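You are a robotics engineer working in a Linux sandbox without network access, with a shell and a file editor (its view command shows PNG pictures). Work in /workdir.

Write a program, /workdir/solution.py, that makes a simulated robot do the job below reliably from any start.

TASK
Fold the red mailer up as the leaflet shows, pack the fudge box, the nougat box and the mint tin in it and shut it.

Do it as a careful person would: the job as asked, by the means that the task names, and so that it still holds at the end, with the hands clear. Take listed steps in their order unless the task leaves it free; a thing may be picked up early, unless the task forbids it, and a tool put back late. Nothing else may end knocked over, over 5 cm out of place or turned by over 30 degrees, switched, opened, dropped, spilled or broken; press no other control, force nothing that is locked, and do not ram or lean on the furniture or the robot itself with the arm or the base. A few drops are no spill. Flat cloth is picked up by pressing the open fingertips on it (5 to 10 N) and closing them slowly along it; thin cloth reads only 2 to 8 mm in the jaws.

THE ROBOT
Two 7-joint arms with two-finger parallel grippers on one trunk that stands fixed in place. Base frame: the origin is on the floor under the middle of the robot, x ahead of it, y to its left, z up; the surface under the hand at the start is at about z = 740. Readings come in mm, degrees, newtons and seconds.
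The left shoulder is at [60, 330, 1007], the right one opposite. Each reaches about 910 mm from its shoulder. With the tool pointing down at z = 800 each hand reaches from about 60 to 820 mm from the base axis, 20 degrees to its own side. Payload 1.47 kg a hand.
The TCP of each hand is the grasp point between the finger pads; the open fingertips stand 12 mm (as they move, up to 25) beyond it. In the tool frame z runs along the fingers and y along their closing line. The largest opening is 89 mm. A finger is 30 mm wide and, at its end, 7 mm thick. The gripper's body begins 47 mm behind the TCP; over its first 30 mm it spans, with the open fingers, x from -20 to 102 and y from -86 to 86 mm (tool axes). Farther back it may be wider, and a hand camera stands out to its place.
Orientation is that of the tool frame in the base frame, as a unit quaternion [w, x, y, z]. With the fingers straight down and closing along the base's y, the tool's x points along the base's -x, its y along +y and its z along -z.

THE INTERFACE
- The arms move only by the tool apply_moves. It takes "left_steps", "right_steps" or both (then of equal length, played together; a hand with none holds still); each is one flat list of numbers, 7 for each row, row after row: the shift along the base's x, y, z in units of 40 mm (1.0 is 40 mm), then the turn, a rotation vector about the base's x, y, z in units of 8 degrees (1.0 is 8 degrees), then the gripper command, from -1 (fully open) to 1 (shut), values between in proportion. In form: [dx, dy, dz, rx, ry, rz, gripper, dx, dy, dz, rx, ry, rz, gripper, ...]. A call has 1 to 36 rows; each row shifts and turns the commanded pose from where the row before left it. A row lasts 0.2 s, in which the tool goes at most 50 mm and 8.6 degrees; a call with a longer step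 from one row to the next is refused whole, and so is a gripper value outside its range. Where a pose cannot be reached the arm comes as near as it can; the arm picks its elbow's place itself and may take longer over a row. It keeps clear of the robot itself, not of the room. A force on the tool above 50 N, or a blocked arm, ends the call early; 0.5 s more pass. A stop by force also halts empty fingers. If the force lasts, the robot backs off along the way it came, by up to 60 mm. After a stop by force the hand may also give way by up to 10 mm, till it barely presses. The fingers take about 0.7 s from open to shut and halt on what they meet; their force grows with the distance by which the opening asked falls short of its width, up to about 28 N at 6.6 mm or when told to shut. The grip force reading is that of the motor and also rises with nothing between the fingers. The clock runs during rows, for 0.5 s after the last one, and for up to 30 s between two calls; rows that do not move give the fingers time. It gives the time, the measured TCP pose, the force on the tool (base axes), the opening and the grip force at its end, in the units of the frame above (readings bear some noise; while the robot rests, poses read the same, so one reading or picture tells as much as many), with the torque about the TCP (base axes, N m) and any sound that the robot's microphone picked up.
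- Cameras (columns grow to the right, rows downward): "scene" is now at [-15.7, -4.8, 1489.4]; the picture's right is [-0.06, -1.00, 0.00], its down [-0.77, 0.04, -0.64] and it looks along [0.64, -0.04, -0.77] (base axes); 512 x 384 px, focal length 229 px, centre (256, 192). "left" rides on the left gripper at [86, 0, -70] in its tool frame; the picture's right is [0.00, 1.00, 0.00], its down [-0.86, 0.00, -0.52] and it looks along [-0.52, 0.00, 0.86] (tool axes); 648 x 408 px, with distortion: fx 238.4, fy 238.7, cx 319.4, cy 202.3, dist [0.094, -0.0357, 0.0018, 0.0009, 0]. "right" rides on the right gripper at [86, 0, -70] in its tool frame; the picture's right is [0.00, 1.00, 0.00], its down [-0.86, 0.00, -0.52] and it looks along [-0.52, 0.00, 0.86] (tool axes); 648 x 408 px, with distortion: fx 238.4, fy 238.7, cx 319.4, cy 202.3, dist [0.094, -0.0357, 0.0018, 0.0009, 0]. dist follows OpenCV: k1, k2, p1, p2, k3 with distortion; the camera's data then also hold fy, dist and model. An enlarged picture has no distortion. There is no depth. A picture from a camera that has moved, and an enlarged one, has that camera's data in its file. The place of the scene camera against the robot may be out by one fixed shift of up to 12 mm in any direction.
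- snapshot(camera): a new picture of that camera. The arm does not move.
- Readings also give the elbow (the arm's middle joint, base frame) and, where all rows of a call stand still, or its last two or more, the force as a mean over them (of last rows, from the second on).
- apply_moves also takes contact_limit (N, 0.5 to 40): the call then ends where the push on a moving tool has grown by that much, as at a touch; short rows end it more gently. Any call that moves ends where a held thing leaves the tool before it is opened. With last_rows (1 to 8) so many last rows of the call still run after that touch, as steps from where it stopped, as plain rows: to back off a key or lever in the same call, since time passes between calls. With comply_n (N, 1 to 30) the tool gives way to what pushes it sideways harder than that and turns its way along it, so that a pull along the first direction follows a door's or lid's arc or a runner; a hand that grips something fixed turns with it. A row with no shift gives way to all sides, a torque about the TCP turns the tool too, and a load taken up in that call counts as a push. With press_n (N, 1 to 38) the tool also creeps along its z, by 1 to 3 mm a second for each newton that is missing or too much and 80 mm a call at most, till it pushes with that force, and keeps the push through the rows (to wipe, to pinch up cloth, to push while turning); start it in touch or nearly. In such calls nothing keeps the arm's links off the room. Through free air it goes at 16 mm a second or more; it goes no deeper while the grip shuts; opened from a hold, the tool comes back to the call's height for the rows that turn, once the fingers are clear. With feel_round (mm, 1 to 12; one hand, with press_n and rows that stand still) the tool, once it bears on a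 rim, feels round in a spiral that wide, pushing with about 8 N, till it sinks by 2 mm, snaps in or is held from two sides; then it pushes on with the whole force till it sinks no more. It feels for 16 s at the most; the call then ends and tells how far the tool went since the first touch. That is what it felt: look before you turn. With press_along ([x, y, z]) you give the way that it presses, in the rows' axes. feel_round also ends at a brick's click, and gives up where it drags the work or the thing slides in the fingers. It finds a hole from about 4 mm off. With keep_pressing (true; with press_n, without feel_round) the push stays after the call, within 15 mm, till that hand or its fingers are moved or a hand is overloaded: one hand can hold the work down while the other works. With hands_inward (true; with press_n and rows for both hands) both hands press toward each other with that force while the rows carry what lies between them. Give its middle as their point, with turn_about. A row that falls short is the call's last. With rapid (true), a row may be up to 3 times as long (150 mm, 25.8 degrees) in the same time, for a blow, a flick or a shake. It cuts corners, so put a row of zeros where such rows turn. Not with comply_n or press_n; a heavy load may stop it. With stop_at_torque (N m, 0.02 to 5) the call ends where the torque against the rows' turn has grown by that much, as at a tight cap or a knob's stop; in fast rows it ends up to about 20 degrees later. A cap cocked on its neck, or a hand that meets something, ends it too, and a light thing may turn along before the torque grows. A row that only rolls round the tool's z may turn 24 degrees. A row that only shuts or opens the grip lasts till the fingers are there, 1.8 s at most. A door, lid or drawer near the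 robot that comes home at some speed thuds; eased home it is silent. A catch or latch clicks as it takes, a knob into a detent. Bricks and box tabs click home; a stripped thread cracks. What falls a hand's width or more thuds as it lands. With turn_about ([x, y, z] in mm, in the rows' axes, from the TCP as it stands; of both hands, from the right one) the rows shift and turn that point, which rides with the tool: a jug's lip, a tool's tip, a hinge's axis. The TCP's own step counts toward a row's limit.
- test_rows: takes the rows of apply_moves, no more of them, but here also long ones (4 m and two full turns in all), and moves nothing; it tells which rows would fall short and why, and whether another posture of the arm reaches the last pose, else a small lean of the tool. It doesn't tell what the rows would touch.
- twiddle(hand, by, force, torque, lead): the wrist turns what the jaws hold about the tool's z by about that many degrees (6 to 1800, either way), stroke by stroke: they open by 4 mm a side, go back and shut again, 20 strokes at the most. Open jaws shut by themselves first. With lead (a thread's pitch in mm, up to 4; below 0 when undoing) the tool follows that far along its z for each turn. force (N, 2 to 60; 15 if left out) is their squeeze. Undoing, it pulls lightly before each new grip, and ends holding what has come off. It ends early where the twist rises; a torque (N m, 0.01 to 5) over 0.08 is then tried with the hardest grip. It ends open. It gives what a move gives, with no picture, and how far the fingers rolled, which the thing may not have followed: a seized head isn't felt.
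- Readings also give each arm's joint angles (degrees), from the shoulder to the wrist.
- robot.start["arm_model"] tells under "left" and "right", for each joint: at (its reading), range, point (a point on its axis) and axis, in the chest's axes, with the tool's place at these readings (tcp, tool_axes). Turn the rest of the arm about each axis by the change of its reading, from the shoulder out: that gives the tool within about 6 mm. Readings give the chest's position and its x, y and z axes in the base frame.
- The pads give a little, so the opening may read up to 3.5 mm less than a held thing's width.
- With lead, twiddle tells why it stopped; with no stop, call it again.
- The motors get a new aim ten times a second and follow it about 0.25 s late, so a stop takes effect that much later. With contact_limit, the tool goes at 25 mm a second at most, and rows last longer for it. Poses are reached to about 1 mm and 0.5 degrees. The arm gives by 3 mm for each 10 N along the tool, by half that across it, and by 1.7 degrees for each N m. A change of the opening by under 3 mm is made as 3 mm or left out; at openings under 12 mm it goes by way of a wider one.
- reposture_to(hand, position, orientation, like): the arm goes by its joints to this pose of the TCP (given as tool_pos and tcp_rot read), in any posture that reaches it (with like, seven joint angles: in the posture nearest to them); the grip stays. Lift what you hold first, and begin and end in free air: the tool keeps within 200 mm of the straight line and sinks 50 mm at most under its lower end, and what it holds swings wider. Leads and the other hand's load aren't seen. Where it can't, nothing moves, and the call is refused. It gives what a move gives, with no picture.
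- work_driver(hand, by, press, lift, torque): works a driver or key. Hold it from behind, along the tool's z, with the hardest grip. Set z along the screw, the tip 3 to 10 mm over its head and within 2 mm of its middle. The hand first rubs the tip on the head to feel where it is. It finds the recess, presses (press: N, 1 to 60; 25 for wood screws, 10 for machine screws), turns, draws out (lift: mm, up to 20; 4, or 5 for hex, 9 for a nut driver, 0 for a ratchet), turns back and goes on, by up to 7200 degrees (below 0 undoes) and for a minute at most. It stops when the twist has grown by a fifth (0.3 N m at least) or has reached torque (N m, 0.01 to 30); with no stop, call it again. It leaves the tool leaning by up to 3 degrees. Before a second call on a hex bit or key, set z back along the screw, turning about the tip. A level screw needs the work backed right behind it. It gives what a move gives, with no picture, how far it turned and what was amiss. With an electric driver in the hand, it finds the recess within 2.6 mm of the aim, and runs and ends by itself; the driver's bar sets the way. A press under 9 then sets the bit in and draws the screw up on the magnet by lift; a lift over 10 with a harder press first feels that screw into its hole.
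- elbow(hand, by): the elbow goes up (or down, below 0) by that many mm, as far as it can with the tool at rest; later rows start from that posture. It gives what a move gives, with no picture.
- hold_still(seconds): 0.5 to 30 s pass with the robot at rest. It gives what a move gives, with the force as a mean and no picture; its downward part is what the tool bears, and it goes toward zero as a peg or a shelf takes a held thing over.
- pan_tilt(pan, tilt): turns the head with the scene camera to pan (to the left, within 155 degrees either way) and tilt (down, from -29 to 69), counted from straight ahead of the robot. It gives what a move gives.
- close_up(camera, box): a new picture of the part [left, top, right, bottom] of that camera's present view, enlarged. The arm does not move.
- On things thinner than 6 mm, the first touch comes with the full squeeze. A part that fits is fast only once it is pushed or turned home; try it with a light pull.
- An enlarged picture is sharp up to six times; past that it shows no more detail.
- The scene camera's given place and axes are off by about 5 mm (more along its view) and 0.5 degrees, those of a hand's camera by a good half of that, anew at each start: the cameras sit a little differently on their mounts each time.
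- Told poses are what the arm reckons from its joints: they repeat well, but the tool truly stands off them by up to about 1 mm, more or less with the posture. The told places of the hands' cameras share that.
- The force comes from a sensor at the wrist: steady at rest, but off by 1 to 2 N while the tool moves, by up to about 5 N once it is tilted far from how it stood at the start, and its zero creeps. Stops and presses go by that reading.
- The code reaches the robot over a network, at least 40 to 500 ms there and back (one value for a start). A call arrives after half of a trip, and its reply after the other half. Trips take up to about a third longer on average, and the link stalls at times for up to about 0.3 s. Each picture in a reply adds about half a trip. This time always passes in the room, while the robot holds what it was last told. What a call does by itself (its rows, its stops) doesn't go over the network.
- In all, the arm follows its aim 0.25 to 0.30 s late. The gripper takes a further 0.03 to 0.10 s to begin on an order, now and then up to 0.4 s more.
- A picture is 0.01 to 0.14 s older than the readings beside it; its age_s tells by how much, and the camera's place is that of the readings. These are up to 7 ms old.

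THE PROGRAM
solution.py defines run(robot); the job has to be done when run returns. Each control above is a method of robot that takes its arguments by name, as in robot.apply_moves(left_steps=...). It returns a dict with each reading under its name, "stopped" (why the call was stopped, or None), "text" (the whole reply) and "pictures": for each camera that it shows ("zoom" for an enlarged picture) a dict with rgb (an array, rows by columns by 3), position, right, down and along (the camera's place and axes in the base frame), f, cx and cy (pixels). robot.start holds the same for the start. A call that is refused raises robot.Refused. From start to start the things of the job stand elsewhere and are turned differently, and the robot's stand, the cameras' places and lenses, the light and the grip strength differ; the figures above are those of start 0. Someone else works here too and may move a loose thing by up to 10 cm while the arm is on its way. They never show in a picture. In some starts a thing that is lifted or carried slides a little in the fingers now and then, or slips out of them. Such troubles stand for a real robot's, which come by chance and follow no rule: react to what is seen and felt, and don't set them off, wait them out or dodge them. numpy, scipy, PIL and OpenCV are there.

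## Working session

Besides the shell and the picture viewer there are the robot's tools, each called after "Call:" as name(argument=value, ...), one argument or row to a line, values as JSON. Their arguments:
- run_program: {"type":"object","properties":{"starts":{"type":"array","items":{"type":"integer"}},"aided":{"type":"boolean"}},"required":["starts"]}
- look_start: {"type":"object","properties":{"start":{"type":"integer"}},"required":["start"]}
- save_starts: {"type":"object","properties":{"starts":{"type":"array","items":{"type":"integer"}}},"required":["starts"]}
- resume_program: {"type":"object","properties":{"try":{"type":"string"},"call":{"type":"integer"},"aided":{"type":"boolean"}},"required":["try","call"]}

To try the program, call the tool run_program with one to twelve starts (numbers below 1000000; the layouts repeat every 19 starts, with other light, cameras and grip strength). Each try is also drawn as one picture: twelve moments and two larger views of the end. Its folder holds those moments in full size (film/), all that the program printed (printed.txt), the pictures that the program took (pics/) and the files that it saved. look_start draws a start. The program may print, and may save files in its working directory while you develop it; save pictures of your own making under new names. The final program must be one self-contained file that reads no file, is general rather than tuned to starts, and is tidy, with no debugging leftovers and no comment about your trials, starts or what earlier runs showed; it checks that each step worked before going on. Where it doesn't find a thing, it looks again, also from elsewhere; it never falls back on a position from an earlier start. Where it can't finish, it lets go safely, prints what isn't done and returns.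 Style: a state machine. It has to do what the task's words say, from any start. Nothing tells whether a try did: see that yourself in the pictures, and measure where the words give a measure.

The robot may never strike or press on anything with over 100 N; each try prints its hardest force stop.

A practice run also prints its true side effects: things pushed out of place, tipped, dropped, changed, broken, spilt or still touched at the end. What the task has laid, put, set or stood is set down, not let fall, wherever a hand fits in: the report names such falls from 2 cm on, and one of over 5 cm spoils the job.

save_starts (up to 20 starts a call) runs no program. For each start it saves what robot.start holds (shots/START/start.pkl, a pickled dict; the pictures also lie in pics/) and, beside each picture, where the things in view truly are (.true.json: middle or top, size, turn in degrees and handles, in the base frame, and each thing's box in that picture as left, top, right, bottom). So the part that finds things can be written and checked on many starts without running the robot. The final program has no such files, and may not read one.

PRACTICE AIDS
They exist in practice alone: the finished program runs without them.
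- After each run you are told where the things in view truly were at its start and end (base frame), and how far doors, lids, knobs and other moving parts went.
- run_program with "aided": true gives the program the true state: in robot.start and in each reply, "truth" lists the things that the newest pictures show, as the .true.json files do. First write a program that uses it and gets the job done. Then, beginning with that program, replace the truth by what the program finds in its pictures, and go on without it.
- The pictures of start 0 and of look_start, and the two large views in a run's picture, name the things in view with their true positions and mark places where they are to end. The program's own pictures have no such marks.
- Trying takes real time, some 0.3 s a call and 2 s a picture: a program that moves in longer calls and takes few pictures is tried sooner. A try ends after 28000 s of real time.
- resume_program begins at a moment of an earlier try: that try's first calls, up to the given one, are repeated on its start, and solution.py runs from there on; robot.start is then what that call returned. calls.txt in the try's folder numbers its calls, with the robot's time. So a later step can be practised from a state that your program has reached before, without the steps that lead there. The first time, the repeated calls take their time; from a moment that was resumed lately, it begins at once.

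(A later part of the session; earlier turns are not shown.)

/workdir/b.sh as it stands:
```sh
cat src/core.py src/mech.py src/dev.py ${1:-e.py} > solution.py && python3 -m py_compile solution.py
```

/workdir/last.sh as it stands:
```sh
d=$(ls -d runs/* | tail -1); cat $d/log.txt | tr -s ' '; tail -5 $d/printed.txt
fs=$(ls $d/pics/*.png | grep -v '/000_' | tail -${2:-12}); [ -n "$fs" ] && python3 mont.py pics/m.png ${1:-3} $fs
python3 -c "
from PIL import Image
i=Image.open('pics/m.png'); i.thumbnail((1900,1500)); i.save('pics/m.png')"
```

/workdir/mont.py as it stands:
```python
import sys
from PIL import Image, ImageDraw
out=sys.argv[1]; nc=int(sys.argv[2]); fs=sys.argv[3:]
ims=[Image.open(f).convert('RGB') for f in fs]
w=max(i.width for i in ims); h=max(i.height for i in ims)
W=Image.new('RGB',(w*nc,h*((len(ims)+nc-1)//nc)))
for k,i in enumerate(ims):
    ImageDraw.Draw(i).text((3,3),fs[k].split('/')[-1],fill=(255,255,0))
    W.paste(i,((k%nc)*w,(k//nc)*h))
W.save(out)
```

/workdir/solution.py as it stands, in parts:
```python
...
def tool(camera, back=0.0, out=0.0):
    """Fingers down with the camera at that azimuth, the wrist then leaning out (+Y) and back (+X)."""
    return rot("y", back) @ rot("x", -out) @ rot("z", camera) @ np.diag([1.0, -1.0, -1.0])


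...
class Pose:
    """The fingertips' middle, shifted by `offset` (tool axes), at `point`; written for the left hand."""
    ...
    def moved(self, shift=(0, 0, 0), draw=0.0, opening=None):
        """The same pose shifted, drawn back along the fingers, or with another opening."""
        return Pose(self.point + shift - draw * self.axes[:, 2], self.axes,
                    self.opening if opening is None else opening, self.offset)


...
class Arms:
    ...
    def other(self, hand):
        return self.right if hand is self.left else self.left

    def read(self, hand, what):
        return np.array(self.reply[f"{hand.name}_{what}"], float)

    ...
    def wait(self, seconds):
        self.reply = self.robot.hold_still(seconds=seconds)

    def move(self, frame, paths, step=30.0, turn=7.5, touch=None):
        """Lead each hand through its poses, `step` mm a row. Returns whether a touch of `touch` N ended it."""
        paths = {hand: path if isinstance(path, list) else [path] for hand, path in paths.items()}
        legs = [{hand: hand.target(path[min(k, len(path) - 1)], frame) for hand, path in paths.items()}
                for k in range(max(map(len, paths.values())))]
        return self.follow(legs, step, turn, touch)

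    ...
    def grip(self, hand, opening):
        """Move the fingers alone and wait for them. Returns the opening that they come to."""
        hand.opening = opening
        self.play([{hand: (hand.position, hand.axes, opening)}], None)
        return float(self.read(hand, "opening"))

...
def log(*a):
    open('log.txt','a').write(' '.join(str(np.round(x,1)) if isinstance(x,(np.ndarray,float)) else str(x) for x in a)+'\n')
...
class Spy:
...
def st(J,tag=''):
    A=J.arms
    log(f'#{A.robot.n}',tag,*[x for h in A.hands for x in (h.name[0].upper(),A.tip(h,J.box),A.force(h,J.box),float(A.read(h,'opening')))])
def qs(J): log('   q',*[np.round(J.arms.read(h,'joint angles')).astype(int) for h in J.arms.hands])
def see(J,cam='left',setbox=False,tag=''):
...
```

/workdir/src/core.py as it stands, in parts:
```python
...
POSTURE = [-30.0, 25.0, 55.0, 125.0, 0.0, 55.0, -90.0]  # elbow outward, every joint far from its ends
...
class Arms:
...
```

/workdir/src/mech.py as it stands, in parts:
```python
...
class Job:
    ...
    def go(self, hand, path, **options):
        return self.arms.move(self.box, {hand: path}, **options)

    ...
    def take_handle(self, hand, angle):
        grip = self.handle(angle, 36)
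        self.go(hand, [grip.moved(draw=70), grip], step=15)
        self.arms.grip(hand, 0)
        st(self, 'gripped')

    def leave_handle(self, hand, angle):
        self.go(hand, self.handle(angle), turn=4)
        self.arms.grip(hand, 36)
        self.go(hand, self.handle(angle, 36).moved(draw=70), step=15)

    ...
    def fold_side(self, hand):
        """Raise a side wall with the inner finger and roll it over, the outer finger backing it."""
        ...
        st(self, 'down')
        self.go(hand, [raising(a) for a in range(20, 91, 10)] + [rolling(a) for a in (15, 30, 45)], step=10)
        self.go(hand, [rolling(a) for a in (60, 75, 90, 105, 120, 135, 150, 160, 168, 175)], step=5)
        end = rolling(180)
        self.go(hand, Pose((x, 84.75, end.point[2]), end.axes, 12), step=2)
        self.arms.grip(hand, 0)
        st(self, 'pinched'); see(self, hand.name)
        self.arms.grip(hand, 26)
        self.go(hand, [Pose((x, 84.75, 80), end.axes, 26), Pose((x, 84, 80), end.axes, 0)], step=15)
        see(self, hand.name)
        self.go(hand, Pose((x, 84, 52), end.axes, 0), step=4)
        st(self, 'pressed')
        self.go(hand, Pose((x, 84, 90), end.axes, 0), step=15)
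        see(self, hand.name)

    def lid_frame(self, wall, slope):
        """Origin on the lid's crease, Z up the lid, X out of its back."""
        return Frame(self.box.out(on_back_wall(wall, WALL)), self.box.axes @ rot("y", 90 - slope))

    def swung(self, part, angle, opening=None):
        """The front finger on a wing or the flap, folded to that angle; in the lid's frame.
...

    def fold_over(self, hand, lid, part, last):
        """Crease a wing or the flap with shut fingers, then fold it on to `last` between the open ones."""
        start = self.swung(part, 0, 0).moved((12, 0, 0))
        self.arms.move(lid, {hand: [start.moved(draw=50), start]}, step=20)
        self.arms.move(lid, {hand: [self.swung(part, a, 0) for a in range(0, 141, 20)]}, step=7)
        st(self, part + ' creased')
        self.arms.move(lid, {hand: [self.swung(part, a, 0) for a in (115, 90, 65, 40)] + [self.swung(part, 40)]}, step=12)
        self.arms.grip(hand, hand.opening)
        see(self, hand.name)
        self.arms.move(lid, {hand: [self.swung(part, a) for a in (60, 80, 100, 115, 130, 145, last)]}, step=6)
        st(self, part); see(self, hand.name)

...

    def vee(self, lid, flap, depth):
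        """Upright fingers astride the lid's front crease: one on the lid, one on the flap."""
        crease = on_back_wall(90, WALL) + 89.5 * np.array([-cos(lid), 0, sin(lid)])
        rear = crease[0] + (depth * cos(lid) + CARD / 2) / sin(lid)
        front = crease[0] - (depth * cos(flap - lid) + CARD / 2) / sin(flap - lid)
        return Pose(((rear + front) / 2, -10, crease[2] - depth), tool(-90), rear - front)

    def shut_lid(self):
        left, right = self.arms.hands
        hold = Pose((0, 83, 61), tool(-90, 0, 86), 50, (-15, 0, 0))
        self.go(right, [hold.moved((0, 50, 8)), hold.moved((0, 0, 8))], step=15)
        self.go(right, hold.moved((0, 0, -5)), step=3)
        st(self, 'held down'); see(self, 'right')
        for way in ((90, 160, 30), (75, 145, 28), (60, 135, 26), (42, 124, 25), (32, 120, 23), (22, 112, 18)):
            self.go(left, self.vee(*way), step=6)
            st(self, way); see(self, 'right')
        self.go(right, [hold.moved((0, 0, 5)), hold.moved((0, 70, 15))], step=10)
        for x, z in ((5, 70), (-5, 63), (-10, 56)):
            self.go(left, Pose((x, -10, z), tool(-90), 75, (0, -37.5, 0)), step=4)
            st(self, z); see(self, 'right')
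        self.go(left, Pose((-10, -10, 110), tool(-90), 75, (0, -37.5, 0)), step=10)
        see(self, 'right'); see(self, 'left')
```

View /workdir/pics/m.png

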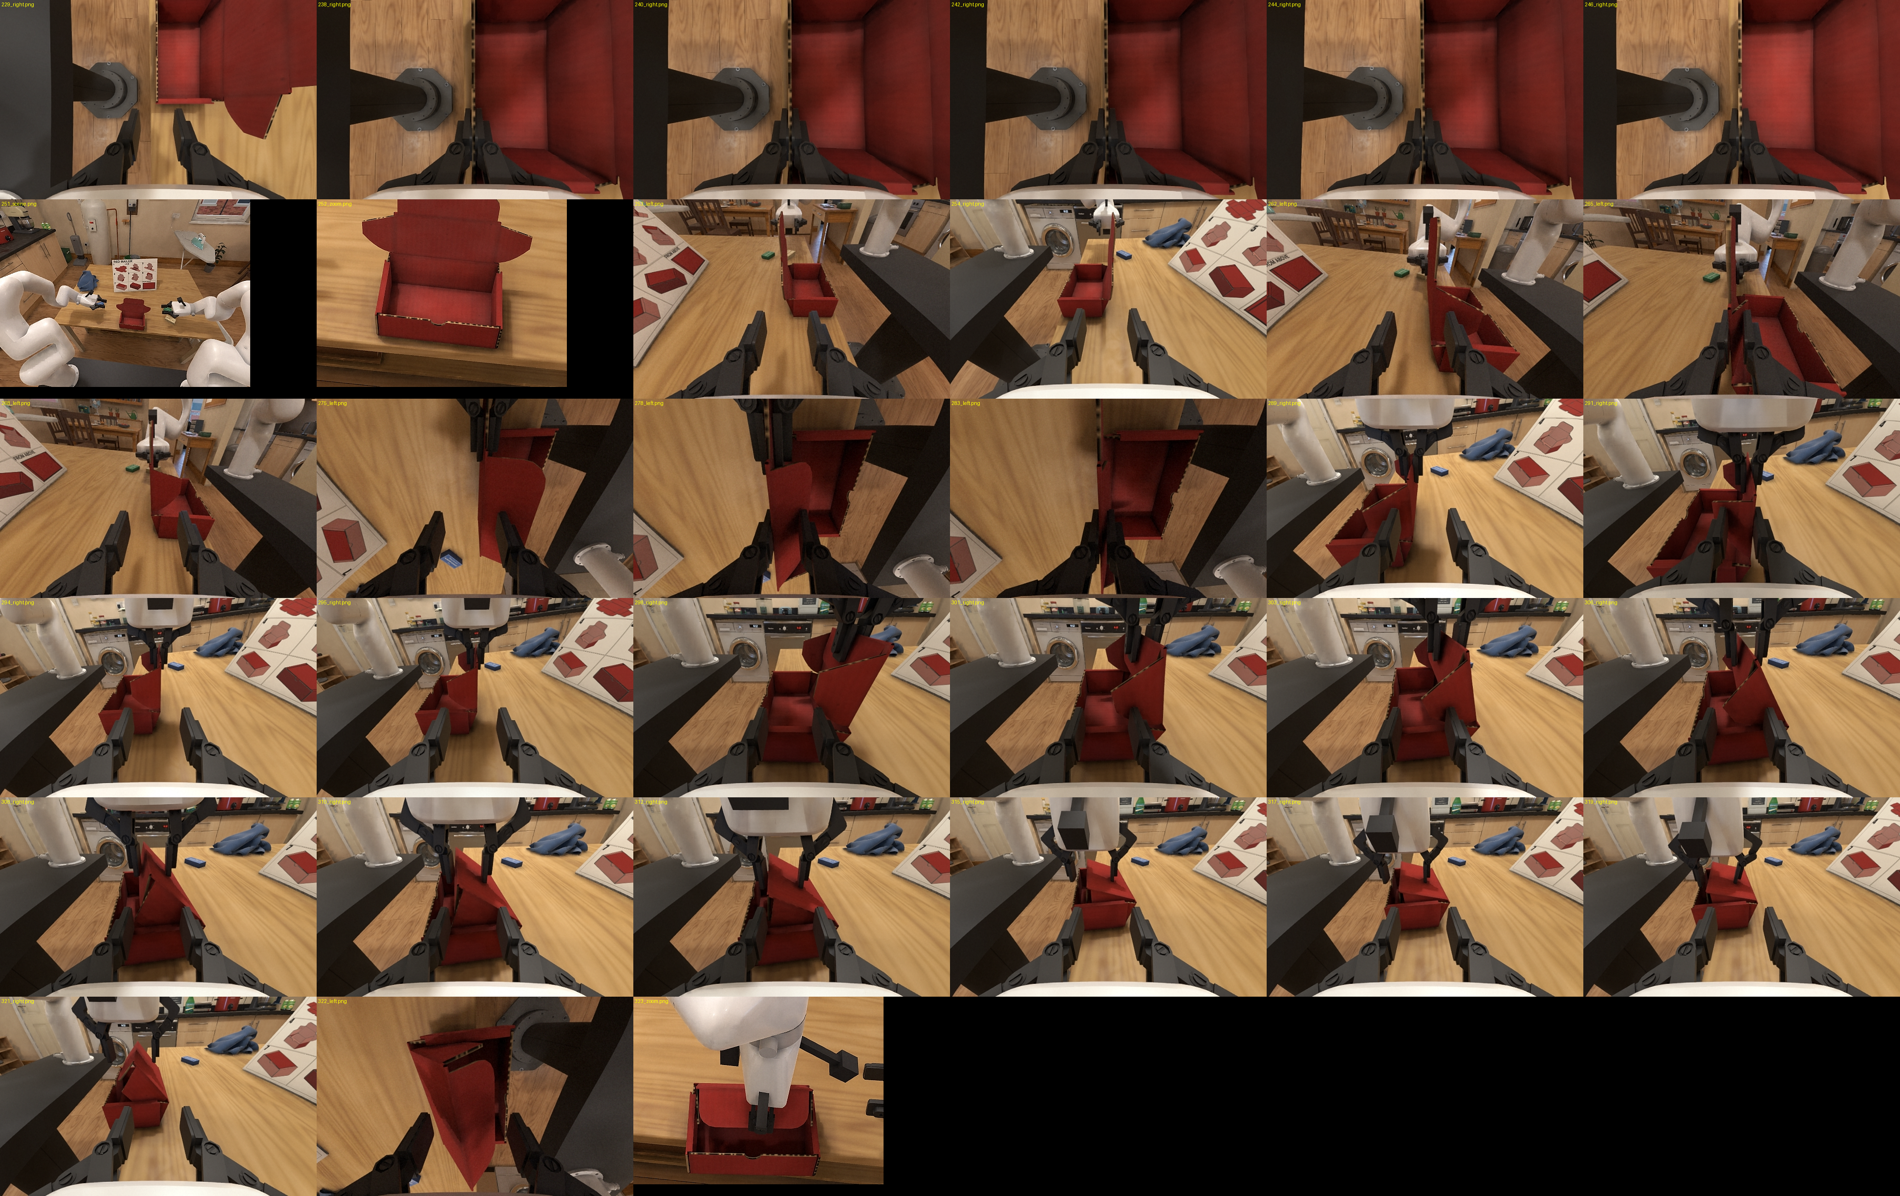

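```bash
cd /workdir
for r in 021 022 023 024; do echo == $r; grep -E 'see|click|pressed|pinched|ear|STOP' runs/${r}_start4/log.txt | tr -s ' ' | cut -c1-170; done
```

```text
== 021
#1 see off [452. 3. 1.] -2.0 tilt 0 fw=79 lbe=0 lfe=0 liw=-0 low=0 lwt=-0 rbe=0 riw=-0 rlw=0 row=0 rwt=-0
#7 see tilted off [-1. 0. 7.] 0.0 tilt 12 bw=-1 fw=89 lfe=0 llw=0 lid=0 rbe=0 rfe=0 riw=-0 row=0 rwt=-0 tf=-0
#14 see on peg off [-2. -1. 8.] 0.0 tilt 8 bw=2 fw=79 lbe=0 llw=-0 lid=1 rbe=0 rfe=0 riw=-0 row=1 rwt=-0 tf=0
#18 see 80 off [-3. -2. 1.] -1.0 tilt 0 bw=74 fw=79 lbe=0 lfe=0 llw=-0 low=0 lid=10 rbe=0 rfe=0 row=1 tf=3
#21 see rest off [-5. -3. 2.] -1.0 tilt 0 bw=37 lbe=0 llw=-0 lid=2 rbe=0 rfe=0 riw=-0 rlw=0 row=1 rwt=-0 tf=2
#24 see 80 off [-5. -3. 7.] -1.0 tilt 3 bw=75 lbe=0 llw=-0 lid=8 rbe=0 rfe=0 riw=1 rlw=0 row=1 rwt=1 tf=2
#26 see 120 off [-5. -3. 2.] -1.0 tilt 0 lbe=0 lfe=0 llw=-0 lid=7 rbe=-1 rfe=0 riw=0 rlw=0 row=-0 rwt=-0 tf=2
#28 see 140 off [-5. -3. 2.] -1.0 tilt 0 fw=79 lfe=0 llw=-0 lid=9 rbe=-1 rfe=0 riw=0 rlw=0 row=-0 rwt=-0 tf=2
#30 see 150 off [-6. -3. 2.] -1.0 tilt 0 fw=79 lfe=0 llw=-0 lid=20 rbe=-3 rfe=0 riw=0 rlw=0 row=-0 rwt=-0 tf=2
#32 see 160 off [-6. -3. 2.] -1.0 tilt 0 fw=58 lfe=0 llw=-0 lid=31 rbe=-6 rfe=0 riw=0 rlw=0 row=-0 rwt=-0 tf=7
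#35 STOP stopped in row 3 (right hand): the held thing left the tool; the commanded pose is now the
#37 see off [-6. -3. 2.] -1.0 tilt 0 bw=83 fw=63 lbe=-1 llw=-0 lid=16 rbe=-1 rfe=0 riw=0 rlw=-0 row=0 rwt=-0
#40 see off [0. 0. 2.] 0.0 tilt 0 fw=63 lfe=0 liw=-0 llw=-0 lwt=0 lid=16 rbe=-1 rfe=0 riw=0 rlw=-0 row=0 rwt=-0 tf=2
#45 ear L [-28. 73.7 14.5] [ 1. 1. -0.8] 0.0 R [-46.3 42.8 25.8] [0.4 1.1 6.6] 3.1
#46 see off [-1. -1. 2.] 0.0 tilt 0 bw=80 fw=90 lbe=-1 lfe=148 liw=-0 llw=-0 low=0 lwt=0 lid=15 rbe=-1 rfe=0 rlw=-0 row=0
#50 see off [-1. -2. 2.] 0.0 tilt 0 bw=79 fw=90 lbe=-1 lfe=86 liw=-0 llw=-0 low=0 lwt=0 lid=15 rbe=-1 rfe=0 rlw=-0 row=0
#52 ear L [32.1 66.6 15.2] [-1.1 0.9 1.1] 0.0 R [-46.2 42.7 24.5] [0.8 1.7 0.5] 3.1
#53 see off [ 0. -2. 2.] 0.0 tilt 0 bw=73 fw=90 lbe=148 lfe=86 liw=0 llw=-0 low=0 lwt=0 lid=15 rbe=-1 rfe=0 rlw=-0 row=0
#57 see off [-1. -2. 2.] 0.0 tilt 0 bw=68 fw=90 lbe=84 lfe=86 liw=0 llw=-0 low=0 lwt=0 lid=15 rbe=-1 rfe=0 rlw=-0 row=0
#58 see off [-1. -2. 2.] 0.0 tilt 0 bw=68 fw=90 lbe=84 lfe=86 liw=0 llw=-0 low=0 lwt=0 rbe=-1 rfe=0 rlw=-0 row=0 rwt=-0
== 022
#1 see off [433. 0. 2.] -1.0 tilt 0 bw=68 fw=90 lbe=84 lfe=86 liw=0 llw=-0 low=0 lwt=0 lid=15 rbe=-1 rfe=0 rlw=-0 row=0 rwt=-0
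#6 see off [ 0. -1. 1.] 0.0 tilt 0 bw=69 fw=78 lbe=84 lfe=86 liw=0 llw=-0 low=0 lwt=0 lid=15 rbe=-1 rlw=-0 row=0 tf=1
#11 ear L [-46.6 41.5 24.8] [-0.7 1.6 0.4] 2.8 R [-26.8 72.9 14.1] [0.9 1.9 0. ] 0.0
#12 see off [0. 0. 2.] 0.0 tilt 0 bw=70 fw=90 lbe=84 lfe=86 liw=0 llw=-0 low=0 lwt=0 lid=14 rbe=-1 rfe=150 rlw=-0 row=0 tf=1
#16 see off [0. 0. 2.] 0.0 tilt 0 bw=70 fw=90 lbe=84 lfe=86 liw=0 llw=-0 low=0 lwt=0 lid=14 rbe=-1 rfe=89 rlw=-0 row=0 tf=1
#18 ear L [-45.7 41.9 24.9] [ 1. 2. -0.1] 3.1 R [32.9 66.7 15.3] [-1.6 2.3 2.9] 0.0
#19 see off [1. 1. 2.] 0.0 tilt 0 bw=74 fw=90 lbe=84 lfe=86 liw=0 llw=-0 low=0 lwt=0 lid=14 rbe=150 rfe=89 rlw=-0 row=0 tf=1
#23 see off [0. 0. 2.] 0.0 tilt 0 bw=72 fw=90 lbe=84 lfe=86 liw=0 llw=-0 low=0 lwt=0 lid=14 rbe=88 rfe=89 rlw=-0 row=0 tf=1
#25 see off [0. 0. 2.] 0.0 tilt 0 bw=72 fw=90 lbe=84 lfe=86 liw=0 llw=-0 low=0 lwt=0 lid=14 rfe=89 riw=0
#28 see rolled off [-0. 1. 14.] 0.0 tilt 7 bw=73 fw=90 lbe=84 lfe=86 llw=-0 low=7 lwt=0 lid=14 riw=0 row=0 rwt=0
#32 see off [1. 0. 2.] 0.0 tilt 0 bw=73 fw=90 lbe=84 lfe=86 low=1 rbe=88 rfe=89 riw=6 rlw=-0 row=85 rwt=7
#34 see off [1. 0. 1.] 0.0 tilt 0 fw=90 lbe=84 lfe=86 low=1 lid=14 rbe=90 rfe=90 riw=13 rlw=-0 row=90 rwt=31
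#36 see off [1. 0. 1.] 0.0 tilt 0 fw=90 lbe=84 lfe=86 low=1 lid=14 rbe=90 rfe=90 riw=11 rlw=-0 row=90 rwt=73
#38 see off [0. 0. 1.] 0.0 tilt 0 bw=72 fw=90 lbe=84 lfe=86 low=1 rbe=89 rfe=89 riw=26 rlw=-0 row=90 rwt=88
#40 see off [0. 0. 2.] 0.0 tilt 0 bw=72 fw=90 lbe=84 lfe=86 low=1 lwt=0 rbe=89 rfe=89 riw=56 rlw=-0 row=89 rwt=89
#42 see off [0. 0. 1.] 0.0 tilt 0 bw=72 fw=90 lbe=84 lfe=86 low=1 lwt=0 rbe=89 rfe=89 riw=73 rlw=-0 row=89 rwt=90
#44 see off [0. 0. 1.] 0.0 tilt 0 bw=72 fw=90 lbe=84 lfe=86 low=1 lwt=0 rbe=89 rfe=89 riw=83 rlw=-0 row=89 rwt=84
#46 pinched L [-45.8 41.6 24.3] [-0.5 1.4 4.2] 2.8 R [-7.6 85. 21.1] [-1.8 3.6 8.3] 9.3
#47 see off [0. 0. 1.] 0.0 tilt 0 bw=72 fw=90 lbe=84 lfe=86 low=1 lwt=0 rbe=90 rfe=90 riw=109 rlw=-0 row=90 rwt=71
#50 see off [0. 0. 2.] 0.0 tilt 0 fw=90 lbe=84 lfe=86 low=1 lid=14 rbe=89 rfe=89 riw=105 rlw=-0 row=90 rwt=74
#52 see off [0. 0. 2.] 0.0 tilt 0 fw=90 lbe=84 lfe=86 low=1 lid=14 rbe=89 rfe=89 riw=105 rlw=-0 row=90 rwt=74
== 023
#1 see off [433. -1. 2.] -1.0 tilt 0 fw=90 lbe=84 lfe=86 low=1 lid=14 rbe=89 rfe=89 riw=105 rlw=-0 row=90 rwt=74
#4 see off [0. 0. 2.] 0.0 tilt 0 fw=90 lbe=84 lfe=85 low=1 lid=14 rbe=89 rfe=89 riw=105 rlw=-0 row=90 rwt=74
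#6 see off [0. 0. 2.] 0.0 tilt 0 fw=90 lbe=84 lfe=85 low=1 lid=14 rbe=89 rfe=89 riw=102 rlw=-0 row=90 rwt=77
#7 heard: click
#8 see off [0. 0. 1.] 0.0 tilt 0 fw=90 lbe=84 lfe=85 low=1 lid=14 rbe=89 rfe=89 riw=98 rlw=-0 row=90 rwt=81
#10 see off [0. 0. 2.] 0.0 tilt 0 fw=90 lbe=84 lfe=85 low=1 lid=14 rbe=90 rfe=90 riw=98 rlw=-0 row=90 rwt=81
#12 see off [0. 0. 2.] 0.0 tilt 0 fw=90 lbe=84 lfe=85 low=1 lid=14 rbe=90 rfe=90 riw=95 rlw=-0 row=90 rwt=84
#14 see off [0. 0. 1.] 0.0 tilt 0 fw=90 lbe=84 lfe=85 low=1 lid=14 rbe=90 rfe=90 riw=92 rlw=-0 row=90 rwt=87
#16 see off [0. 0. 1.] 0.0 tilt 0 fw=90 lbe=84 lfe=85 low=1 lid=14 rbe=90 rfe=90 riw=92 rlw=-0 row=90 rwt=87
#18 see off [0. 0. 2.] 0.0 tilt 0 fw=90 lbe=84 lfe=85 low=1 lid=14 rbe=89 rfe=89 riw=92 rlw=-0 row=90 rwt=87
== 024
#1 see off [433. -1. 2.] -1.0 tilt 0 fw=90 lbe=84 lfe=85 low=1 lid=14 rbe=89 rfe=89 riw=92 rlw=-0 row=90 rwt=87 tf=1
#5 see off [0. 0. 1.] 0.0 tilt 0 bw=71 fw=90 lbe=84 lfe=85 liw=0 llw=-0 low=1 lid=14 riw=92 rlw=-0 row=90 rwt=87
#7 see off [0. 0. 1.] 0.0 tilt 0 bw=71 fw=90 liw=0 llw=-0 lid=14 rbe=89 rfe=89 riw=92 rlw=-0 row=90 rwt=87 tf=1
#13 see rolled off [-2. -0. 14.] 1.0 tilt 7 bw=71 fw=90 lfe=85 liw=0 low=1 lid=14 rbe=89 rfe=89 riw=92 rlw=-0 row=90 rwt=87
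#19 pinched L [-7.5 85.4 20.7] [-0.5 3.5 9.4] 9.3 R [-47.1 39.9 27.3] [-0.7 2. 4.2] 2.8
#20 see off [-1. 1. 1.] 0.0 tilt 0 fw=90 lbe=90 lfe=90 liw=110 low=90 lwt=70 rbe=89 rfe=89 riw=92 row=90 rwt=87
#23 see off [-1. 1. 2.] 0.0 tilt 0 fw=90 lbe=89 lfe=89 liw=107 llw=-0 low=90 lwt=72 rfe=89 riw=92 row=90 rwt=87
#24 heard: click
#24 pressed L [-7.6 82.9 60.1] [-5. 5.8 23. ] 0.0 R [-46.8 39.8 27.1] [0.6 0.6 3.3] 2.8
#26 see off [-1. 1. 2.] 0.0 tilt 0 fw=90 lfe=89 liw=91 llw=-0 low=90 lwt=88 rbe=89 rfe=89 riw=92 row=90 rwt=87
#29 see off [-1.9 -4. 2. ] 0.0 tilt 0 fw=91 lbe=89 liw=91 llw=15 low=90 lwt=88 rbe=89 rfe=89 riw=92 row=90 rwt=87
#31 see off [-3.9 -3.1 2. ] 1.0 tilt 1 fw=91 lbe=89 liw=91 llw=14 low=90 lwt=88 rbe=89 rfe=89 riw=92 row=90 rwt=87
#33 see off [-5.9 -3.1 2. ] 1.0 tilt 1 fw=91 lbe=89 liw=91 llw=14 low=90 lwt=88 rbe=89 rfe=89 riw=92 row=90 rwt=87
#35 see off [-7. -2.1 2. ] 2.0 tilt 1 fw=91 lbe=89 liw=91 llw=14 low=90 lwt=88 rbe=89 rfe=89 riw=92 row=90 rwt=87
#37 see off [ 3.1 -5.9 2. ] -4.0 tilt 0 fw=91 lbe=89 liw=91 llw=12 low=90 lwt=88 rbe=89 rfe=89 riw=92 row=90 rwt=87
#41 see off [-2. 1. 1.] 0.0 tilt 0 fw=91 lbe=89 llw=1 lwt=88 lid=13 rbe=89 riw=92 rlw=-0 row=90 rwt=87 tf=1
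#43 see off [-2. 1. 1.] 0.0 tilt 0 fw=91 lbe=89 llw=1 lwt=88 lid=13 rbe=89 riw=92 rlw=-0 row=90 rwt=87 tf=1
#45 see off [-2. 1. 1.] 0.0 tilt 0 fw=91 lbe=89 llw=1 lwt=88 lid=13 rbe=89 riw=92 rlw=-0 row=90 rwt=87 tf=1
```

```bash
cd /workdir
python3 - <<'EOF'
s=open('src/mech.py').read()
i=s.index("        self.go(hand, [Pose((x, 84.75, 80)"); j=s.index('    def lid_frame(')
s=s[:i]+'''        self.go(hand, Pose((x, 84.75, 85), end.axes, 26), step=15)

    def press_side(self, hand):
        """Press a side wall home with the front finger while the rear one holds the back wall upright."""
        def rear_pad(x, y, z, opening):
            return Pose((x, y, z), tool(-90, 0, 88), opening, (-15, -opening / 2, 0))

        self.go(hand, [Pose((0, 150, 130), tool(-150, 0, 30), 60), rear_pad(88, 150, 72, 86)])
        self.go(hand, [rear_pad(88, 68, 68, 86), rear_pad(48, 68, 66, 46)], step=8)
        st(self, 'upright'); see(self, self.arms.other(hand).name)
        for z in (58, 55, 52):
            self.go(hand, rear_pad(48, 68, z, 46), step=3)
            st(self, z); see(self, self.arms.other(hand).name)
        self.go(hand, [rear_pad(48, 68, 68, 46), rear_pad(60, 68, 70, 60), rear_pad(60, 170, 80, 60)], step=15)

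'''+s[j:]
i=s.index('    def fold_over('); j=s.index('    def vee(')
s=s[:i]+'''    def crease(self, hand, lid, part, far, hold):
        """Bend a wing or the flap over with shut fingers."""
        start = self.swung(part, 0, 0).moved((14, 0, 0))
        self.arms.move(lid, {hand: [start.moved(draw=50), start]}, step=20)
        self.arms.move(lid, {hand: [self.swung(part, a, 0) for a in np.linspace(0, far, 9)]}, step=7)
        st(self, part + ' creased'); see(self, hand.name)
        if hold:
            self.arms.wait(hold)
        self.arms.move(lid, {hand: [self.swung(part, a, 0) for a in (115, 90, 65, 40)]}, step=12)

    def fold_wing(self, hand, lid):
        self.crease(hand, lid, "wing", 140, 0)
        self.arms.move(lid, {hand: self.swung("wing", 40)}, step=12)
        self.arms.grip(hand, hand.opening)
        see(self, hand.name)
        self.arms.move(lid, {hand: [self.swung("wing", a) for a in (60, 80, 100, 115, 130, 145, 165)]}, step=6)
        st(self, 'wing'); see(self, hand.name)
        self.arms.wait(4)
        back = [self.swung("wing", a) for a in (140, 120, 100, 75)]
        self.arms.move(lid, {hand: back + [back[-1].moved(draw=70)]}, step=12)
        see(self, hand.name)

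    def fold_lid_parts(self, wall, slope):
        left, right = self.arms.hands
        lid = self.lid_frame(wall, slope)
        hold = Pose((0, 60, 54), tool(-90, 0, 88), 44)
        between = Pose((40, 170, 160), tool(-90, 0, 50), 0)
        self.arms.move(lid, {left: [hold.moved(draw=90), hold.moved(draw=12)], right: between}, step=20)
        self.arms.move(lid, {left: hold.moved(opening=14)}, step=4)
        self.arms.grip(left, 0)
        st(self, 'lid held')
        self.crease(right, lid, "flap", 152, 4)
        self.arms.move(lid, {right: [self.swung("flap", 40, 0).moved(draw=40), between]})
        self.fold_wing(right, lid)
        down = Pose((0, 84, 61), tool(-90, 0, 86), 70, (-15, 0, 0))
        self.go(right, [down.moved((0, 50, 8)), down.moved((0, 0, 8))], step=15)
        self.go(right, down.moved((0, 0, -7)), step=3)
        st(self, 'held down')
        self.arms.grip(left, 20)
        self.arms.move(lid, {left: [hold.moved(draw=25, opening=20), hold.moved(draw=85, opening=30)]}, step=15)
        self.fold_wing(left, lid)
        self.arms.move(lid, {left: between})

'''+s[j:]
i=s.index('    def shut_lid(')
s=s[:i]+'''    def shut_lid(self, slope):
        left, right = self.arms.hands
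        down = Pose((0, 84, 61), tool(-90, 0, 86), 70, (-15, 0, 0))
        first = self.vee(180 - slope, 215 - slope, 20)
        wide = first.moved((8, 0, 0), opening=first.opening + 20)
        self.go(left, [wide.moved((0, 0, 60)), wide.moved((0, 0, 25))])
        self.go(left, [wide, first], step=6)
        st(self, 'vee'); see(self, 'right')
        for way in ((60, 115, 26), (42, 120, 25), (32, 120, 23), (22, 112, 18)):
            self.go(left, self.vee(*way), step=6)
            st(self, way); see(self, 'right')
        for x, z in ((5, 70), (-5, 63), (-10, 57), (-10, 53)):
            self.go(left, Pose((x, -10, z), tool(-90), 75, (0, -37.5, 0)), step=4)
            st(self, z); see(self, 'right')
        self.go(left, Pose((-10, -10, 110), tool(-90), 75, (0, -37.5, 0)), step=10)
        self.go(right, [down.moved((0, 0, 5)), down.moved((0, 70, 15))], step=10)
        see(self, 'right'); see(self, 'left')
'''
open('src/mech.py','w').write(s)
EOF
cat > e.py <<'EOF'
def run(robot):
    try: main(robot)
    except Trouble as e: log('TROUBLE',e)
def main(robot):
    J=Job(Spy(robot)); A=J.arms; T=A.robot.T; L,R=A.left,A.right
    see(J,'right',setbox=True); st(J); qs(J)
    J.go(R,Pose((-8,84.75,100),tool(-180),26))
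    J.press_side(R)
    J.leave_handle(L,90)
    high=Pose((0,230,200),tool(-90,0,35),0)
    A.move(J.box,{L:high,R:high})
    J.take_handle(R,90)
    J.go(L,Pose((-8,230,120),tool(-180,0,30),0))
    J.fold_side(L)
    J.go(L,[Pose((-8,84,80),tool(-180),0)],step=15)
    J.go(L,Pose((-8,84,53),tool(-180),0),step=4); st(J,'pressed')
    J.go(L,[Pose((-8,84,100),tool(-180),0),high],step=15)
    J.leave_handle(R,90)
    A.move(J.box,{R:Pose((40,200,130),tool(-90,0,80),44),L:Pose((40,200,130),tool(-90,0,80),44)}); qs(J)
    see(J,'scene',setbox=True); see(J,'left'); see(J,'right')
    bw=T['red mailer back wall']['now']; lid=T['red mailer lid']['now']; log(bw,lid)
    J.fold_lid_parts(bw,bw+lid); qs(J)
    see(J,'right',setbox=True)
    J.shut_lid(bw+T['red mailer lid']['now'])
    see(J,'scene')
EOF
bash b.sh; tail -8 runs/022_start4/calls.txt; wc -l runs/023_start4/calls.txt; grep -c . runs/023_start4/log.txt; sed -n '/def run/,$p' runs/022_start4/solution.py | tail -12
```

```text
123 218.8 s apply_moves
124 220.3 s apply_moves
125 220.4 s snapshot
126 221.8 s apply_moves
127 223.8 s apply_moves
128 223.9 s snapshot
129 224.0 s snapshot
130 224.1 s close_up
146 runs/023_start4/calls.txt
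18
    J=Job(Spy(robot)); A=J.arms; T=A.robot.T; L,R=A.left,A.right
    see(J,'right',setbox=True)
    J.leave_handle(R,79)
    A.move(J.box,{L:J.handle(79,36).moved(draw=90),R:Pose((-40,200,120),tool(-90,0,45),0)})
    see(J,setbox=True)
    J.take_handle(L,79); J.go(L,J.handle(90))
    J.fold_ear(R,-1,90,140)
    J.fold_ear(R,1,78,150)
    J.go(R,[Pose((-10,220,120),tool(-90,0,35),0),Pose((-10,220,120),tool(-180,0,35),0)]); qs(J)
    see(J,'right',setbox=False)
    J.fold_side(R); qs(J)
    see(J,'scene')
```

Call:
resume_program(
  try="runs/022_start4",
  call=128,
  aided=true,
)

```text
start 4: the program ran to its end; ended at 393 s after 106 calls; force stops 0; side effects: gift box flap is still touched; picture: runs/031_start4/film.png
truly, at the start (base frame, mm): red mailer middle [467.0, -27.0, 741.0], turned -93.0 degrees; fudge box middle [488.0, -294.0, 750.0], turned -120.0 degrees; red mailer inside top [471.0, -28.0, 743.0], turned -93.0 degrees; nougat box middle [579.0, 291.0, 749.0], turned 122.0 degrees; mint tin middle [584.0, -289.0, 749.0], turned -118.0 degrees; red mailer left inner wall middle [476.0, 154.0, 741.0], turned to -0.0 degrees (shut 90.0, open 0.0); red mailer left wall top middle [474.0, 122.0, 741.0], turned to -0.0 degrees (shut 90.0, open 0.0); red mailer left outer wall middle [473.0, 90.0, 741.0], turned to -0.0 degrees (shut 90.0, open 0.0); red mailer left front ear middle [398.0, 81.0, 741.0], turned to -0.0 degrees (shut 90.0, open 0.0); red mailer right inner wall middle [458.0, -209.0, 741.0], turned to -0.0 degrees (shut 90.0, open 0.0); red mailer right wall top middle [460.0, -177.0, 741.0], turned to -0.0 degrees (shut 90.0, open 0.0); red mailer right outer wall middle [461.0, -145.0, 741.0], turned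 to -0.0 degrees (shut 90.0, open 0.0); red mailer right front ear middle [388.0, -129.0, 741.0], turned to -0.0 degrees (shut 90.0, open 0.0); red mailer left back ear middle [546.0, 74.0, 741.0], turned to 0.0 degrees (shut 90.0, open 0.0); red mailer right back ear middle [536.0, -136.0, 741.0], turned to 0.0 degrees (shut 90.0, open 0.0); red mailer front wall middle [392.0, -24.0, 741.0], turned to -0.0 degrees (shut 90.0, open 0.0)
truly, at the end (base frame, mm): red mailer middle [438.0, 0.0, 741.0], turned -90.0 degrees; nougat box middle [579.0, 291.0, 749.0], turned 122.0 degrees; mint tin middle [584.0, -289.0, 749.0], turned -118.0 degrees; red mailer tuck flap middle [403.0, 0.0, 850.0], turned to 19.1 degrees (shut 90.0, open 0.0); red mailer right wall top middle [438.0, -85.0, 800.0], turned to 88.2 degrees (shut 90.0, open 0.0); red mailer front wall middle [391.0, 0.0, 770.0], turned to 88.3 degrees (shut 90.0, open 0.0); red mailer lid middle [465.0, 0.0, 821.0], turned to 76.3 degrees (shut 90.0, open 0.0); red mailer right lid wing middle [454.0, -75.0, 803.0], turned to 93.9 degrees (shut 90.0, open 0.0); red mailer right outer wall middle [438.0, -88.0, 771.0], turned to 89.5 degrees (shut 90.0, open 0.0); red mailer right inner wall middle [438.0, -81.0, 772.0], turned to 91.1 degrees (shut 90.0, open 0.0); red mailer right front ear middle [411.0, -85.0, 770.0], turned to 89.3 degrees (shut 90.0, open 0.0); red mailer right back ear middle [474.0, -85.0, 774.0], turned to 89.2 degrees (shut 90.0, open 0.0); red mailer left lid wing middle [455.0, 74.0, 803.0], turned to 98.7 degrees (shut 90.0, open 0.0); red mailer left front ear middle [411.0, 87.0, 770.0], turned to 85.4 degrees (shut 90.0, open 0.0); red mailer left inner wall middle [438.0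, 108.0, 806.0], turned to 59.3 degrees (shut 90.0, open 0.0); red mailer back wall middle [494.0, 0.0, 769.0], turned to 71.5 degrees (shut 90.0, open 0.0)
truly, parts that move: red mailer left inner wall turns from 90 (shut) to 0 (open) degrees: -0 at the start, -0 to 110.8 on the way, 59.3 at the end; red mailer left wall top turns from 90 (shut) to 0 (open) degrees: -0 at the start, -0 to 69.3 on the way, 39.4 at the end; red mailer left outer wall turns from 90 (shut) to 0 (open) degrees: -0 at the start, -0 to 90.4 on the way, 45 at the end; red mailer left front ear turns from 90 (shut) to 0 (open) degrees: -0 at the start, -0 to 148.1 on the way, 85.4 at the end; red mailer right inner wall turns from 90 (shut) to 0 (open) degrees: -0 at the start, -0 to 109.4 on the way, 91.1 at the end; red mailer right wall top turns from 90 (shut) to 0 (open) degrees: -0 at the start, -0.3 to 90.3 on the way, 88.2 at the end; red mailer right outer wall turns from 90 (shut) to 0 (open) degrees: -0 at the start, -0.1 to 90.4 on the way, 89.5 at the end; red mailer right front ear turns from 90 (shut) to 0 (open) degrees: -0 at the start, -0 to 150.8 on the way, 89.3 at the end
```

```bash
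cd /workdir && bash last.sh 6 36
```

```text
#1 see off [433. -1. 2.] -1.0 tilt 0 fw=90 lbe=84 lfe=86 low=1 lid=14 rbe=89 rfe=89 riw=105 rlw=-0 row=90 rwt=74
#1 L [-46. 41.2 24.3] [ 0.5 -0.6 3.4] 2.8 R [-8.1 84.3 90. ] [-0.4 0.4 -0.2] 25.7
 q [ 29 9 8 144 59 22 -108] [ 132 -48 -90 129 -55 66 -106]
#4 upright L [-49.4 40.5 23.8] [-5.2 1.3 7.6] 3.7 R [29.4 68.5 82.9] [7.7 0.3 4.2] 47.7
#5 see off [-4.9 -3.1 2. ] -3.0 tilt 0 fw=91 lbe=84 lfe=85 low=1 lid=20 rbe=90 rfe=89 riw=105 rlw=1 row=90 rwt=74
#6 JOINT right [ 100 -104 -115 136 -20 28 -101]
#6 58 L [-49.7 40.6 23.7] [-5.3 0.8 7.1] 3.1 R [29.8 69.2 77.6] [8.9 1.6 9.3] 47.1
#7 see off [-5.9 -3.1 1. ] -3.0 tilt 0 fw=90 lbe=84 lfe=85 low=1 lid=19 rbe=90 rfe=89 riw=106 rlw=1 row=90 rwt=73
#8 JOINT right [ 100 -104 -115 136 -20 28 -101]
#8 55 L [-49.6 40.6 23.7] [-5.1 1.1 6.9] 3.1 R [30. 69.2 77.3] [ 7.4 3.1 14.2] 47.7
#9 see off [-5.9 -3.1 1. ] -3.0 tilt 0 fw=90 lbe=84 lfe=85 low=1 lid=19 rbe=90 rfe=89 riw=106 rlw=1 row=90 rwt=72
#10 JOINT right [ 100 -105 -115 136 -20 28 -101]
#10 52 L [-49.7 40.6 23.6] [-5.1 1.1 6.7] 3.1 R [30.2 69. 77.2] [ 9.2 3.3 20.5] 47.7
#11 see off [-5.9 -3.1 1. ] -3.0 tilt 0 fw=90 lbe=84 lfe=85 low=1 lid=19 rbe=90 rfe=89 riw=106 rlw=1 row=90 rwt=74
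#18 gripped L [ -1. 229.1 199.1] [-0.3 0.5 0.2] 0.0 R [-47.5 38.2 27.7] [-0.7 0.5 1. ] 2.8
#19 JOINT left [ 75 -34 -75 147 -4 42 -175]
#20 JOINT left [ 90 -48 -101 148 -19 32 -175]
#22 see rolled off [-1. 1. 14.] 0.0 tilt 7 bw=74 fw=89 liw=0 lwt=0 lid=15 rbe=90 rfe=89 riw=106 rlw=1 row=90 rwt=74
#24 down L [ -8. 206.7 4.6] [-0.2 1.1 -0.5] 0.0 R [-46.3 38.7 27.7] [-0.7 1.1 4.8] 2.8
#26 STOP stopped in row 20 (left hand): the held thing left the tool; the commanded pose is now the
#29 pinched L [-7.5 85.5 18.4] [ 0.5 2. -0.1] 9.3 R [-46.5 39.8 27.4] [-0.5 2.1 0.5] 2.8
#30 see off [0. 0. 2.] 0.0 tilt 0 fw=90 lbe=90 lfe=90 liw=111 low=90 lwt=69 rbe=89 rfe=89 riw=105 row=90 rwt=74
#34 pressed L [-6.9 81.2 60.7] [-4.2 -0.8 17.9] 0.0 R [-46.5 39.3 27.3] [ 0.6 0.1 -0.2] 2.8
 q [ 93 -74 -106 131 8 49 -112] [ 84 -90 -104 135 -14 47 -94]
#41 see off [-0. 1. 1.] 0.0 tilt 0 lbe=84 lfe=86 liw=60 llw=-0 low=49 lwt=40 rbe=89 riw=105 rlw=1 row=90 rwt=74
#42 see off [0. 0. 1.] 0.0 tilt 0 lbe=84 lfe=86 liw=60 llw=-0 low=49 lwt=40 rbe=89 riw=105 rlw=1 row=90 rwt=74
#43 see off [0. 0. 1.] 0.0 tilt 0 lbe=84 lfe=86 liw=60 llw=-0 low=49 lwt=40 rbe=89 riw=105 rlw=1 row=90 rwt=74
72.9 15.1
#46 lid held L [ 65.3 61.4 110.2] [-0.7 0.8 0.4] 2.8 R [109. 169.8 217.1] [0.1 0.2 0.3] 0.0
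#47 JOINT right [ 169 -40 -116 90 -35 75 -32]
#48 JOINT right [ 164 -35 -114 108 -35 62 -26]
#48 flap creased L [ 65.3 61.2 109.8] [0.8 0.8 0.1] 2.8 R [ 30.9 -11.1 112.8] [-1.9 -0.2 4.1] 0.0
#49 see off [-4. 0.9 5. ] 0.0 tilt 4 bw=74 lbe=84 lfe=86 liw=60 llw=0 low=49 lwt=40 lid=18 rlw=1 rwt=74 tf=143
#51 JOINT right [ 164 -34 -113 99 -32 70 -30]
#54 wing creased L [ 65.3 61.5 110.3] [0.2 2.2 0. ] 2.8 R [ 27.5 44.7 110.1] [-0.5 1.8 0.7] 0.0
#55 see off [-0. 1. 2.] 0.0 tilt 0 lbe=84 liw=60 llw=0 lwt=40 lid=14 rbe=89 riw=105 rlw=137 row=90 rwt=74 tf=84
#59 see off [0. 0. 2.] 0.0 tilt 0 lbe=84 liw=60 llw=-0 low=49 lwt=40 lid=14 rbe=89 rlw=70 row=90 rwt=74 tf=84
#60 wing L [ 65.7 62. 110.2] [-0.3 3. 0.2] 2.8 R [ 60.3 46.9 109.4] [-0.1 2.3 0.5] 12.4
#61 see off [-0. 1. 2.] 0.0 tilt 0 lbe=84 liw=60 llw=0 lwt=40 lid=14 rbe=89 riw=105 rlw=162 row=90 rwt=74 tf=84
#64 see off [0. 0. 2.] 0.0 tilt 0 bw=74 lbe=84 lfe=85 liw=60 llw=0 low=49 lwt=40 lid=14 rlw=94 rwt=74 tf=84
#66 held down L [ 65.5 61. 110.1] [0.1 1.1 0.1] 2.8 R [-0.5 82.7 76.6] [ 1. 3.2 16.7] 70.1
#68 heard: click
#70 wing creased L [ 27.9 45. 109.3] [-1.2 2. -0.1] 0.0 R [-1.3 82.3 76.2] [ 1.6 1.1 15. ] 70.1
#71 see off [-6.1 2.9 2. ] 3.0 tilt 0 liw=60 llw=147 lwt=40 lid=11 rbe=91 rfe=90 riw=98 rlw=94 row=90 rwt=81 tf=83
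#75 see off [-6.1 2.9 1. ] 3.0 tilt 0 lbe=84 liw=59 llw=80 lwt=39 lid=11 rbe=91 rfe=90 riw=97 rlw=94 row=90 rwt=82
#76 wing L [ 60.3 46.2 107.9] [-1.6 1.6 0. ] 12.7 R [-1.4 82. 76.1] [ 1.4 0.5 14.8] 69.8
#77 see off [-6.1 2.9 2. ] 3.0 tilt 0 lbe=84 liw=59 llw=171 lid=11 rbe=91 rfe=90 riw=97 rlw=94 row=90 rwt=82 tf=83
#80 see off [-6.1 2.9 1. ] 3.0 tilt 0 fw=88 lbe=84 liw=59 llw=99 lwt=39 rbe=91 rfe=90 riw=95 rlw=94 row=90 rwt=84
 q [106 -45 -94 118 6 52 -86] [ 96 -100 -118 142 -19 27 -102]
#82 see off [-6.1 2.9 1. ] 3.0 tilt 0 bw=72 fw=88 llw=99 lid=12 rbe=91 rfe=90 riw=95 rlw=94 row=90 rwt=84 tf=83
#83 JOINT left [ 163 -30 -115 106 -30 64 -28]
#84 vee L [ 44.5 -10. 140.6] [ 0.7 7.5 21. ] 43.7 R [ 0.1 85. 76. ] [ 2.2 0.6 14.2] 69.8
#85 see off [0. 0. 1.] 0.0 tilt 0 bw=57 fw=88 llw=99 lid=37 rbe=90 rfe=90 riw=94 rlw=94 row=90 rwt=85 tf=71
#86 (60, 115, 26) L [ -5.1 -11.1 118.4] [-14.1 9.1 19.8] 42.8 R [ 0.6 85.2 76.3] [ 2.4 1. 14.8] 69.8
#87 see off [ 3. -1.1 2. ] -1.0 tilt 0 bw=56 fw=88 llw=99 lid=76 rbe=89 rfe=89 riw=94 rlw=94 row=90 rwt=85 tf=32
#88 (42, 120, 25) L [-15.5 -13.2 96.7] [-12.6 2.1 9.7] 40.0 R [ 3.3 86.6 76.1] [ 5.8 0.7 15.1] 70.1
#89 see off [12.9 -4.5 1. ] -2.0 tilt 0 bw=56 fw=88 llw=99 lid=95 rbe=89 rfe=89 riw=95 rlw=94 row=89 rwt=84 tf=10
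#90 (32, 120, 23) L [-18.5 -12. 84.1] [-11.7 2.4 6.7] 44.3 R [ 3.2 86.4 76.1] [ 4.9 0.5 14.7] 70.1
#91 see off [13.9 -4.5 1. ] -3.0 tilt 0 fw=88 lfe=85 llw=99 lid=103 rbe=90 rfe=89 riw=95 rlw=94 row=90 rwt=84 tf=3
#92 JOINT left [ 164 -29 -115 121 -35 51 -19]
#92 (22, 112, 18) L [-18.1 -11.1 74.8] [-6.7 1.8 4.2] 51.5 R [ 3.1 86.4 76.1] [ 4.7 0.6 14.9] 70.1
#93 see off [13.9 -4.5 1. ] -3.0 tilt 0 fw=88 lfe=85 llw=99 lid=108 rbe=90 rfe=89 riw=95 rlw=94 row=90 rwt=84 tf=0
#94 JOINT left [ 163 -29 -115 124 -36 48 -17]
#94 70 L [-32.7 -9.8 68.9] [-0.3 0. 2. ] 75.3 R [ 2.4 85.6 75.9] [ 4.4 0.4 14.1] 70.1
#95 see off [12.9 -3.5 1. ] -2.0 tilt 0 fw=88 lfe=85 llw=99 lid=107 rbe=89 rfe=89 riw=92 rlw=94 row=90 rwt=87 tf=24
#96 JOINT left [ 164 -28 -116 126 -35 47 -17]
#96 63 L [-41.9 -9.5 63. ] [0.5 1.4 4.4] 75.6 R [ 2.3 85.6 75.8] [ 4.1 0.4 14.1] 70.1
#97 see off [12.9 -3.5 1. ] -2.0 tilt 0 fw=88 lfe=85 llw=99 lid=105 rbe=89 rfe=89 riw=91 rlw=94 row=90 rwt=88 tf=8
#98 JOINT left [ 165 -28 -117 127 -36 46 -16]
#98 57 L [-43.9 -9.8 58.7] [3.4 1. 5.3] 76.3 R [ 2.1 85.5 75.8] [ 4.4 0.3 14. ] 70.1
#99 see off [11.9 -3.4 2. ] -2.0 tilt 0 fw=88 lfe=85 llw=99 lid=108 rbe=89 rfe=89 riw=91 rlw=94 row=90 rwt=88 tf=-7
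#100 JOINT left [ 165 -28 -117 127 -37 45 -15]
#100 53 L [-43.8 -9.7 56.2] [2.4 3.2 9.3] 76.9 R [ 2.1 85.5 75.8] [ 4.2 0.3 13.9] 70.1
#101 see off [11.9 -3.4 1. ] -2.0 tilt 0 fw=88 lfe=85 llw=99 lid=109 rbe=89 rfe=89 riw=91 rlw=94 row=90 rwt=88 tf=-13
#104 see off [10.9 -3.4 1. ] -2.0 tilt 0 fw=88 lfe=85 llw=99 lid=76 rbe=89 rfe=89 riw=91 rlw=94 row=90 rwt=88 tf=19
#105 see off [10.9 -3.4 1. ] -2.0 tilt 0 fw=88 lfe=85 llw=99 lid=76 rbe=89 rfe=89 riw=91 rlw=94 row=90 rwt=88 tf=19
#106 see off [10.9 -3.4 1. ] -2.0 tilt 0 fw=88 lfe=85 llw=99 lid=76 rbe=89 rfe=89 riw=91 rlw=94 row=90 rwt=88 tf=19
```

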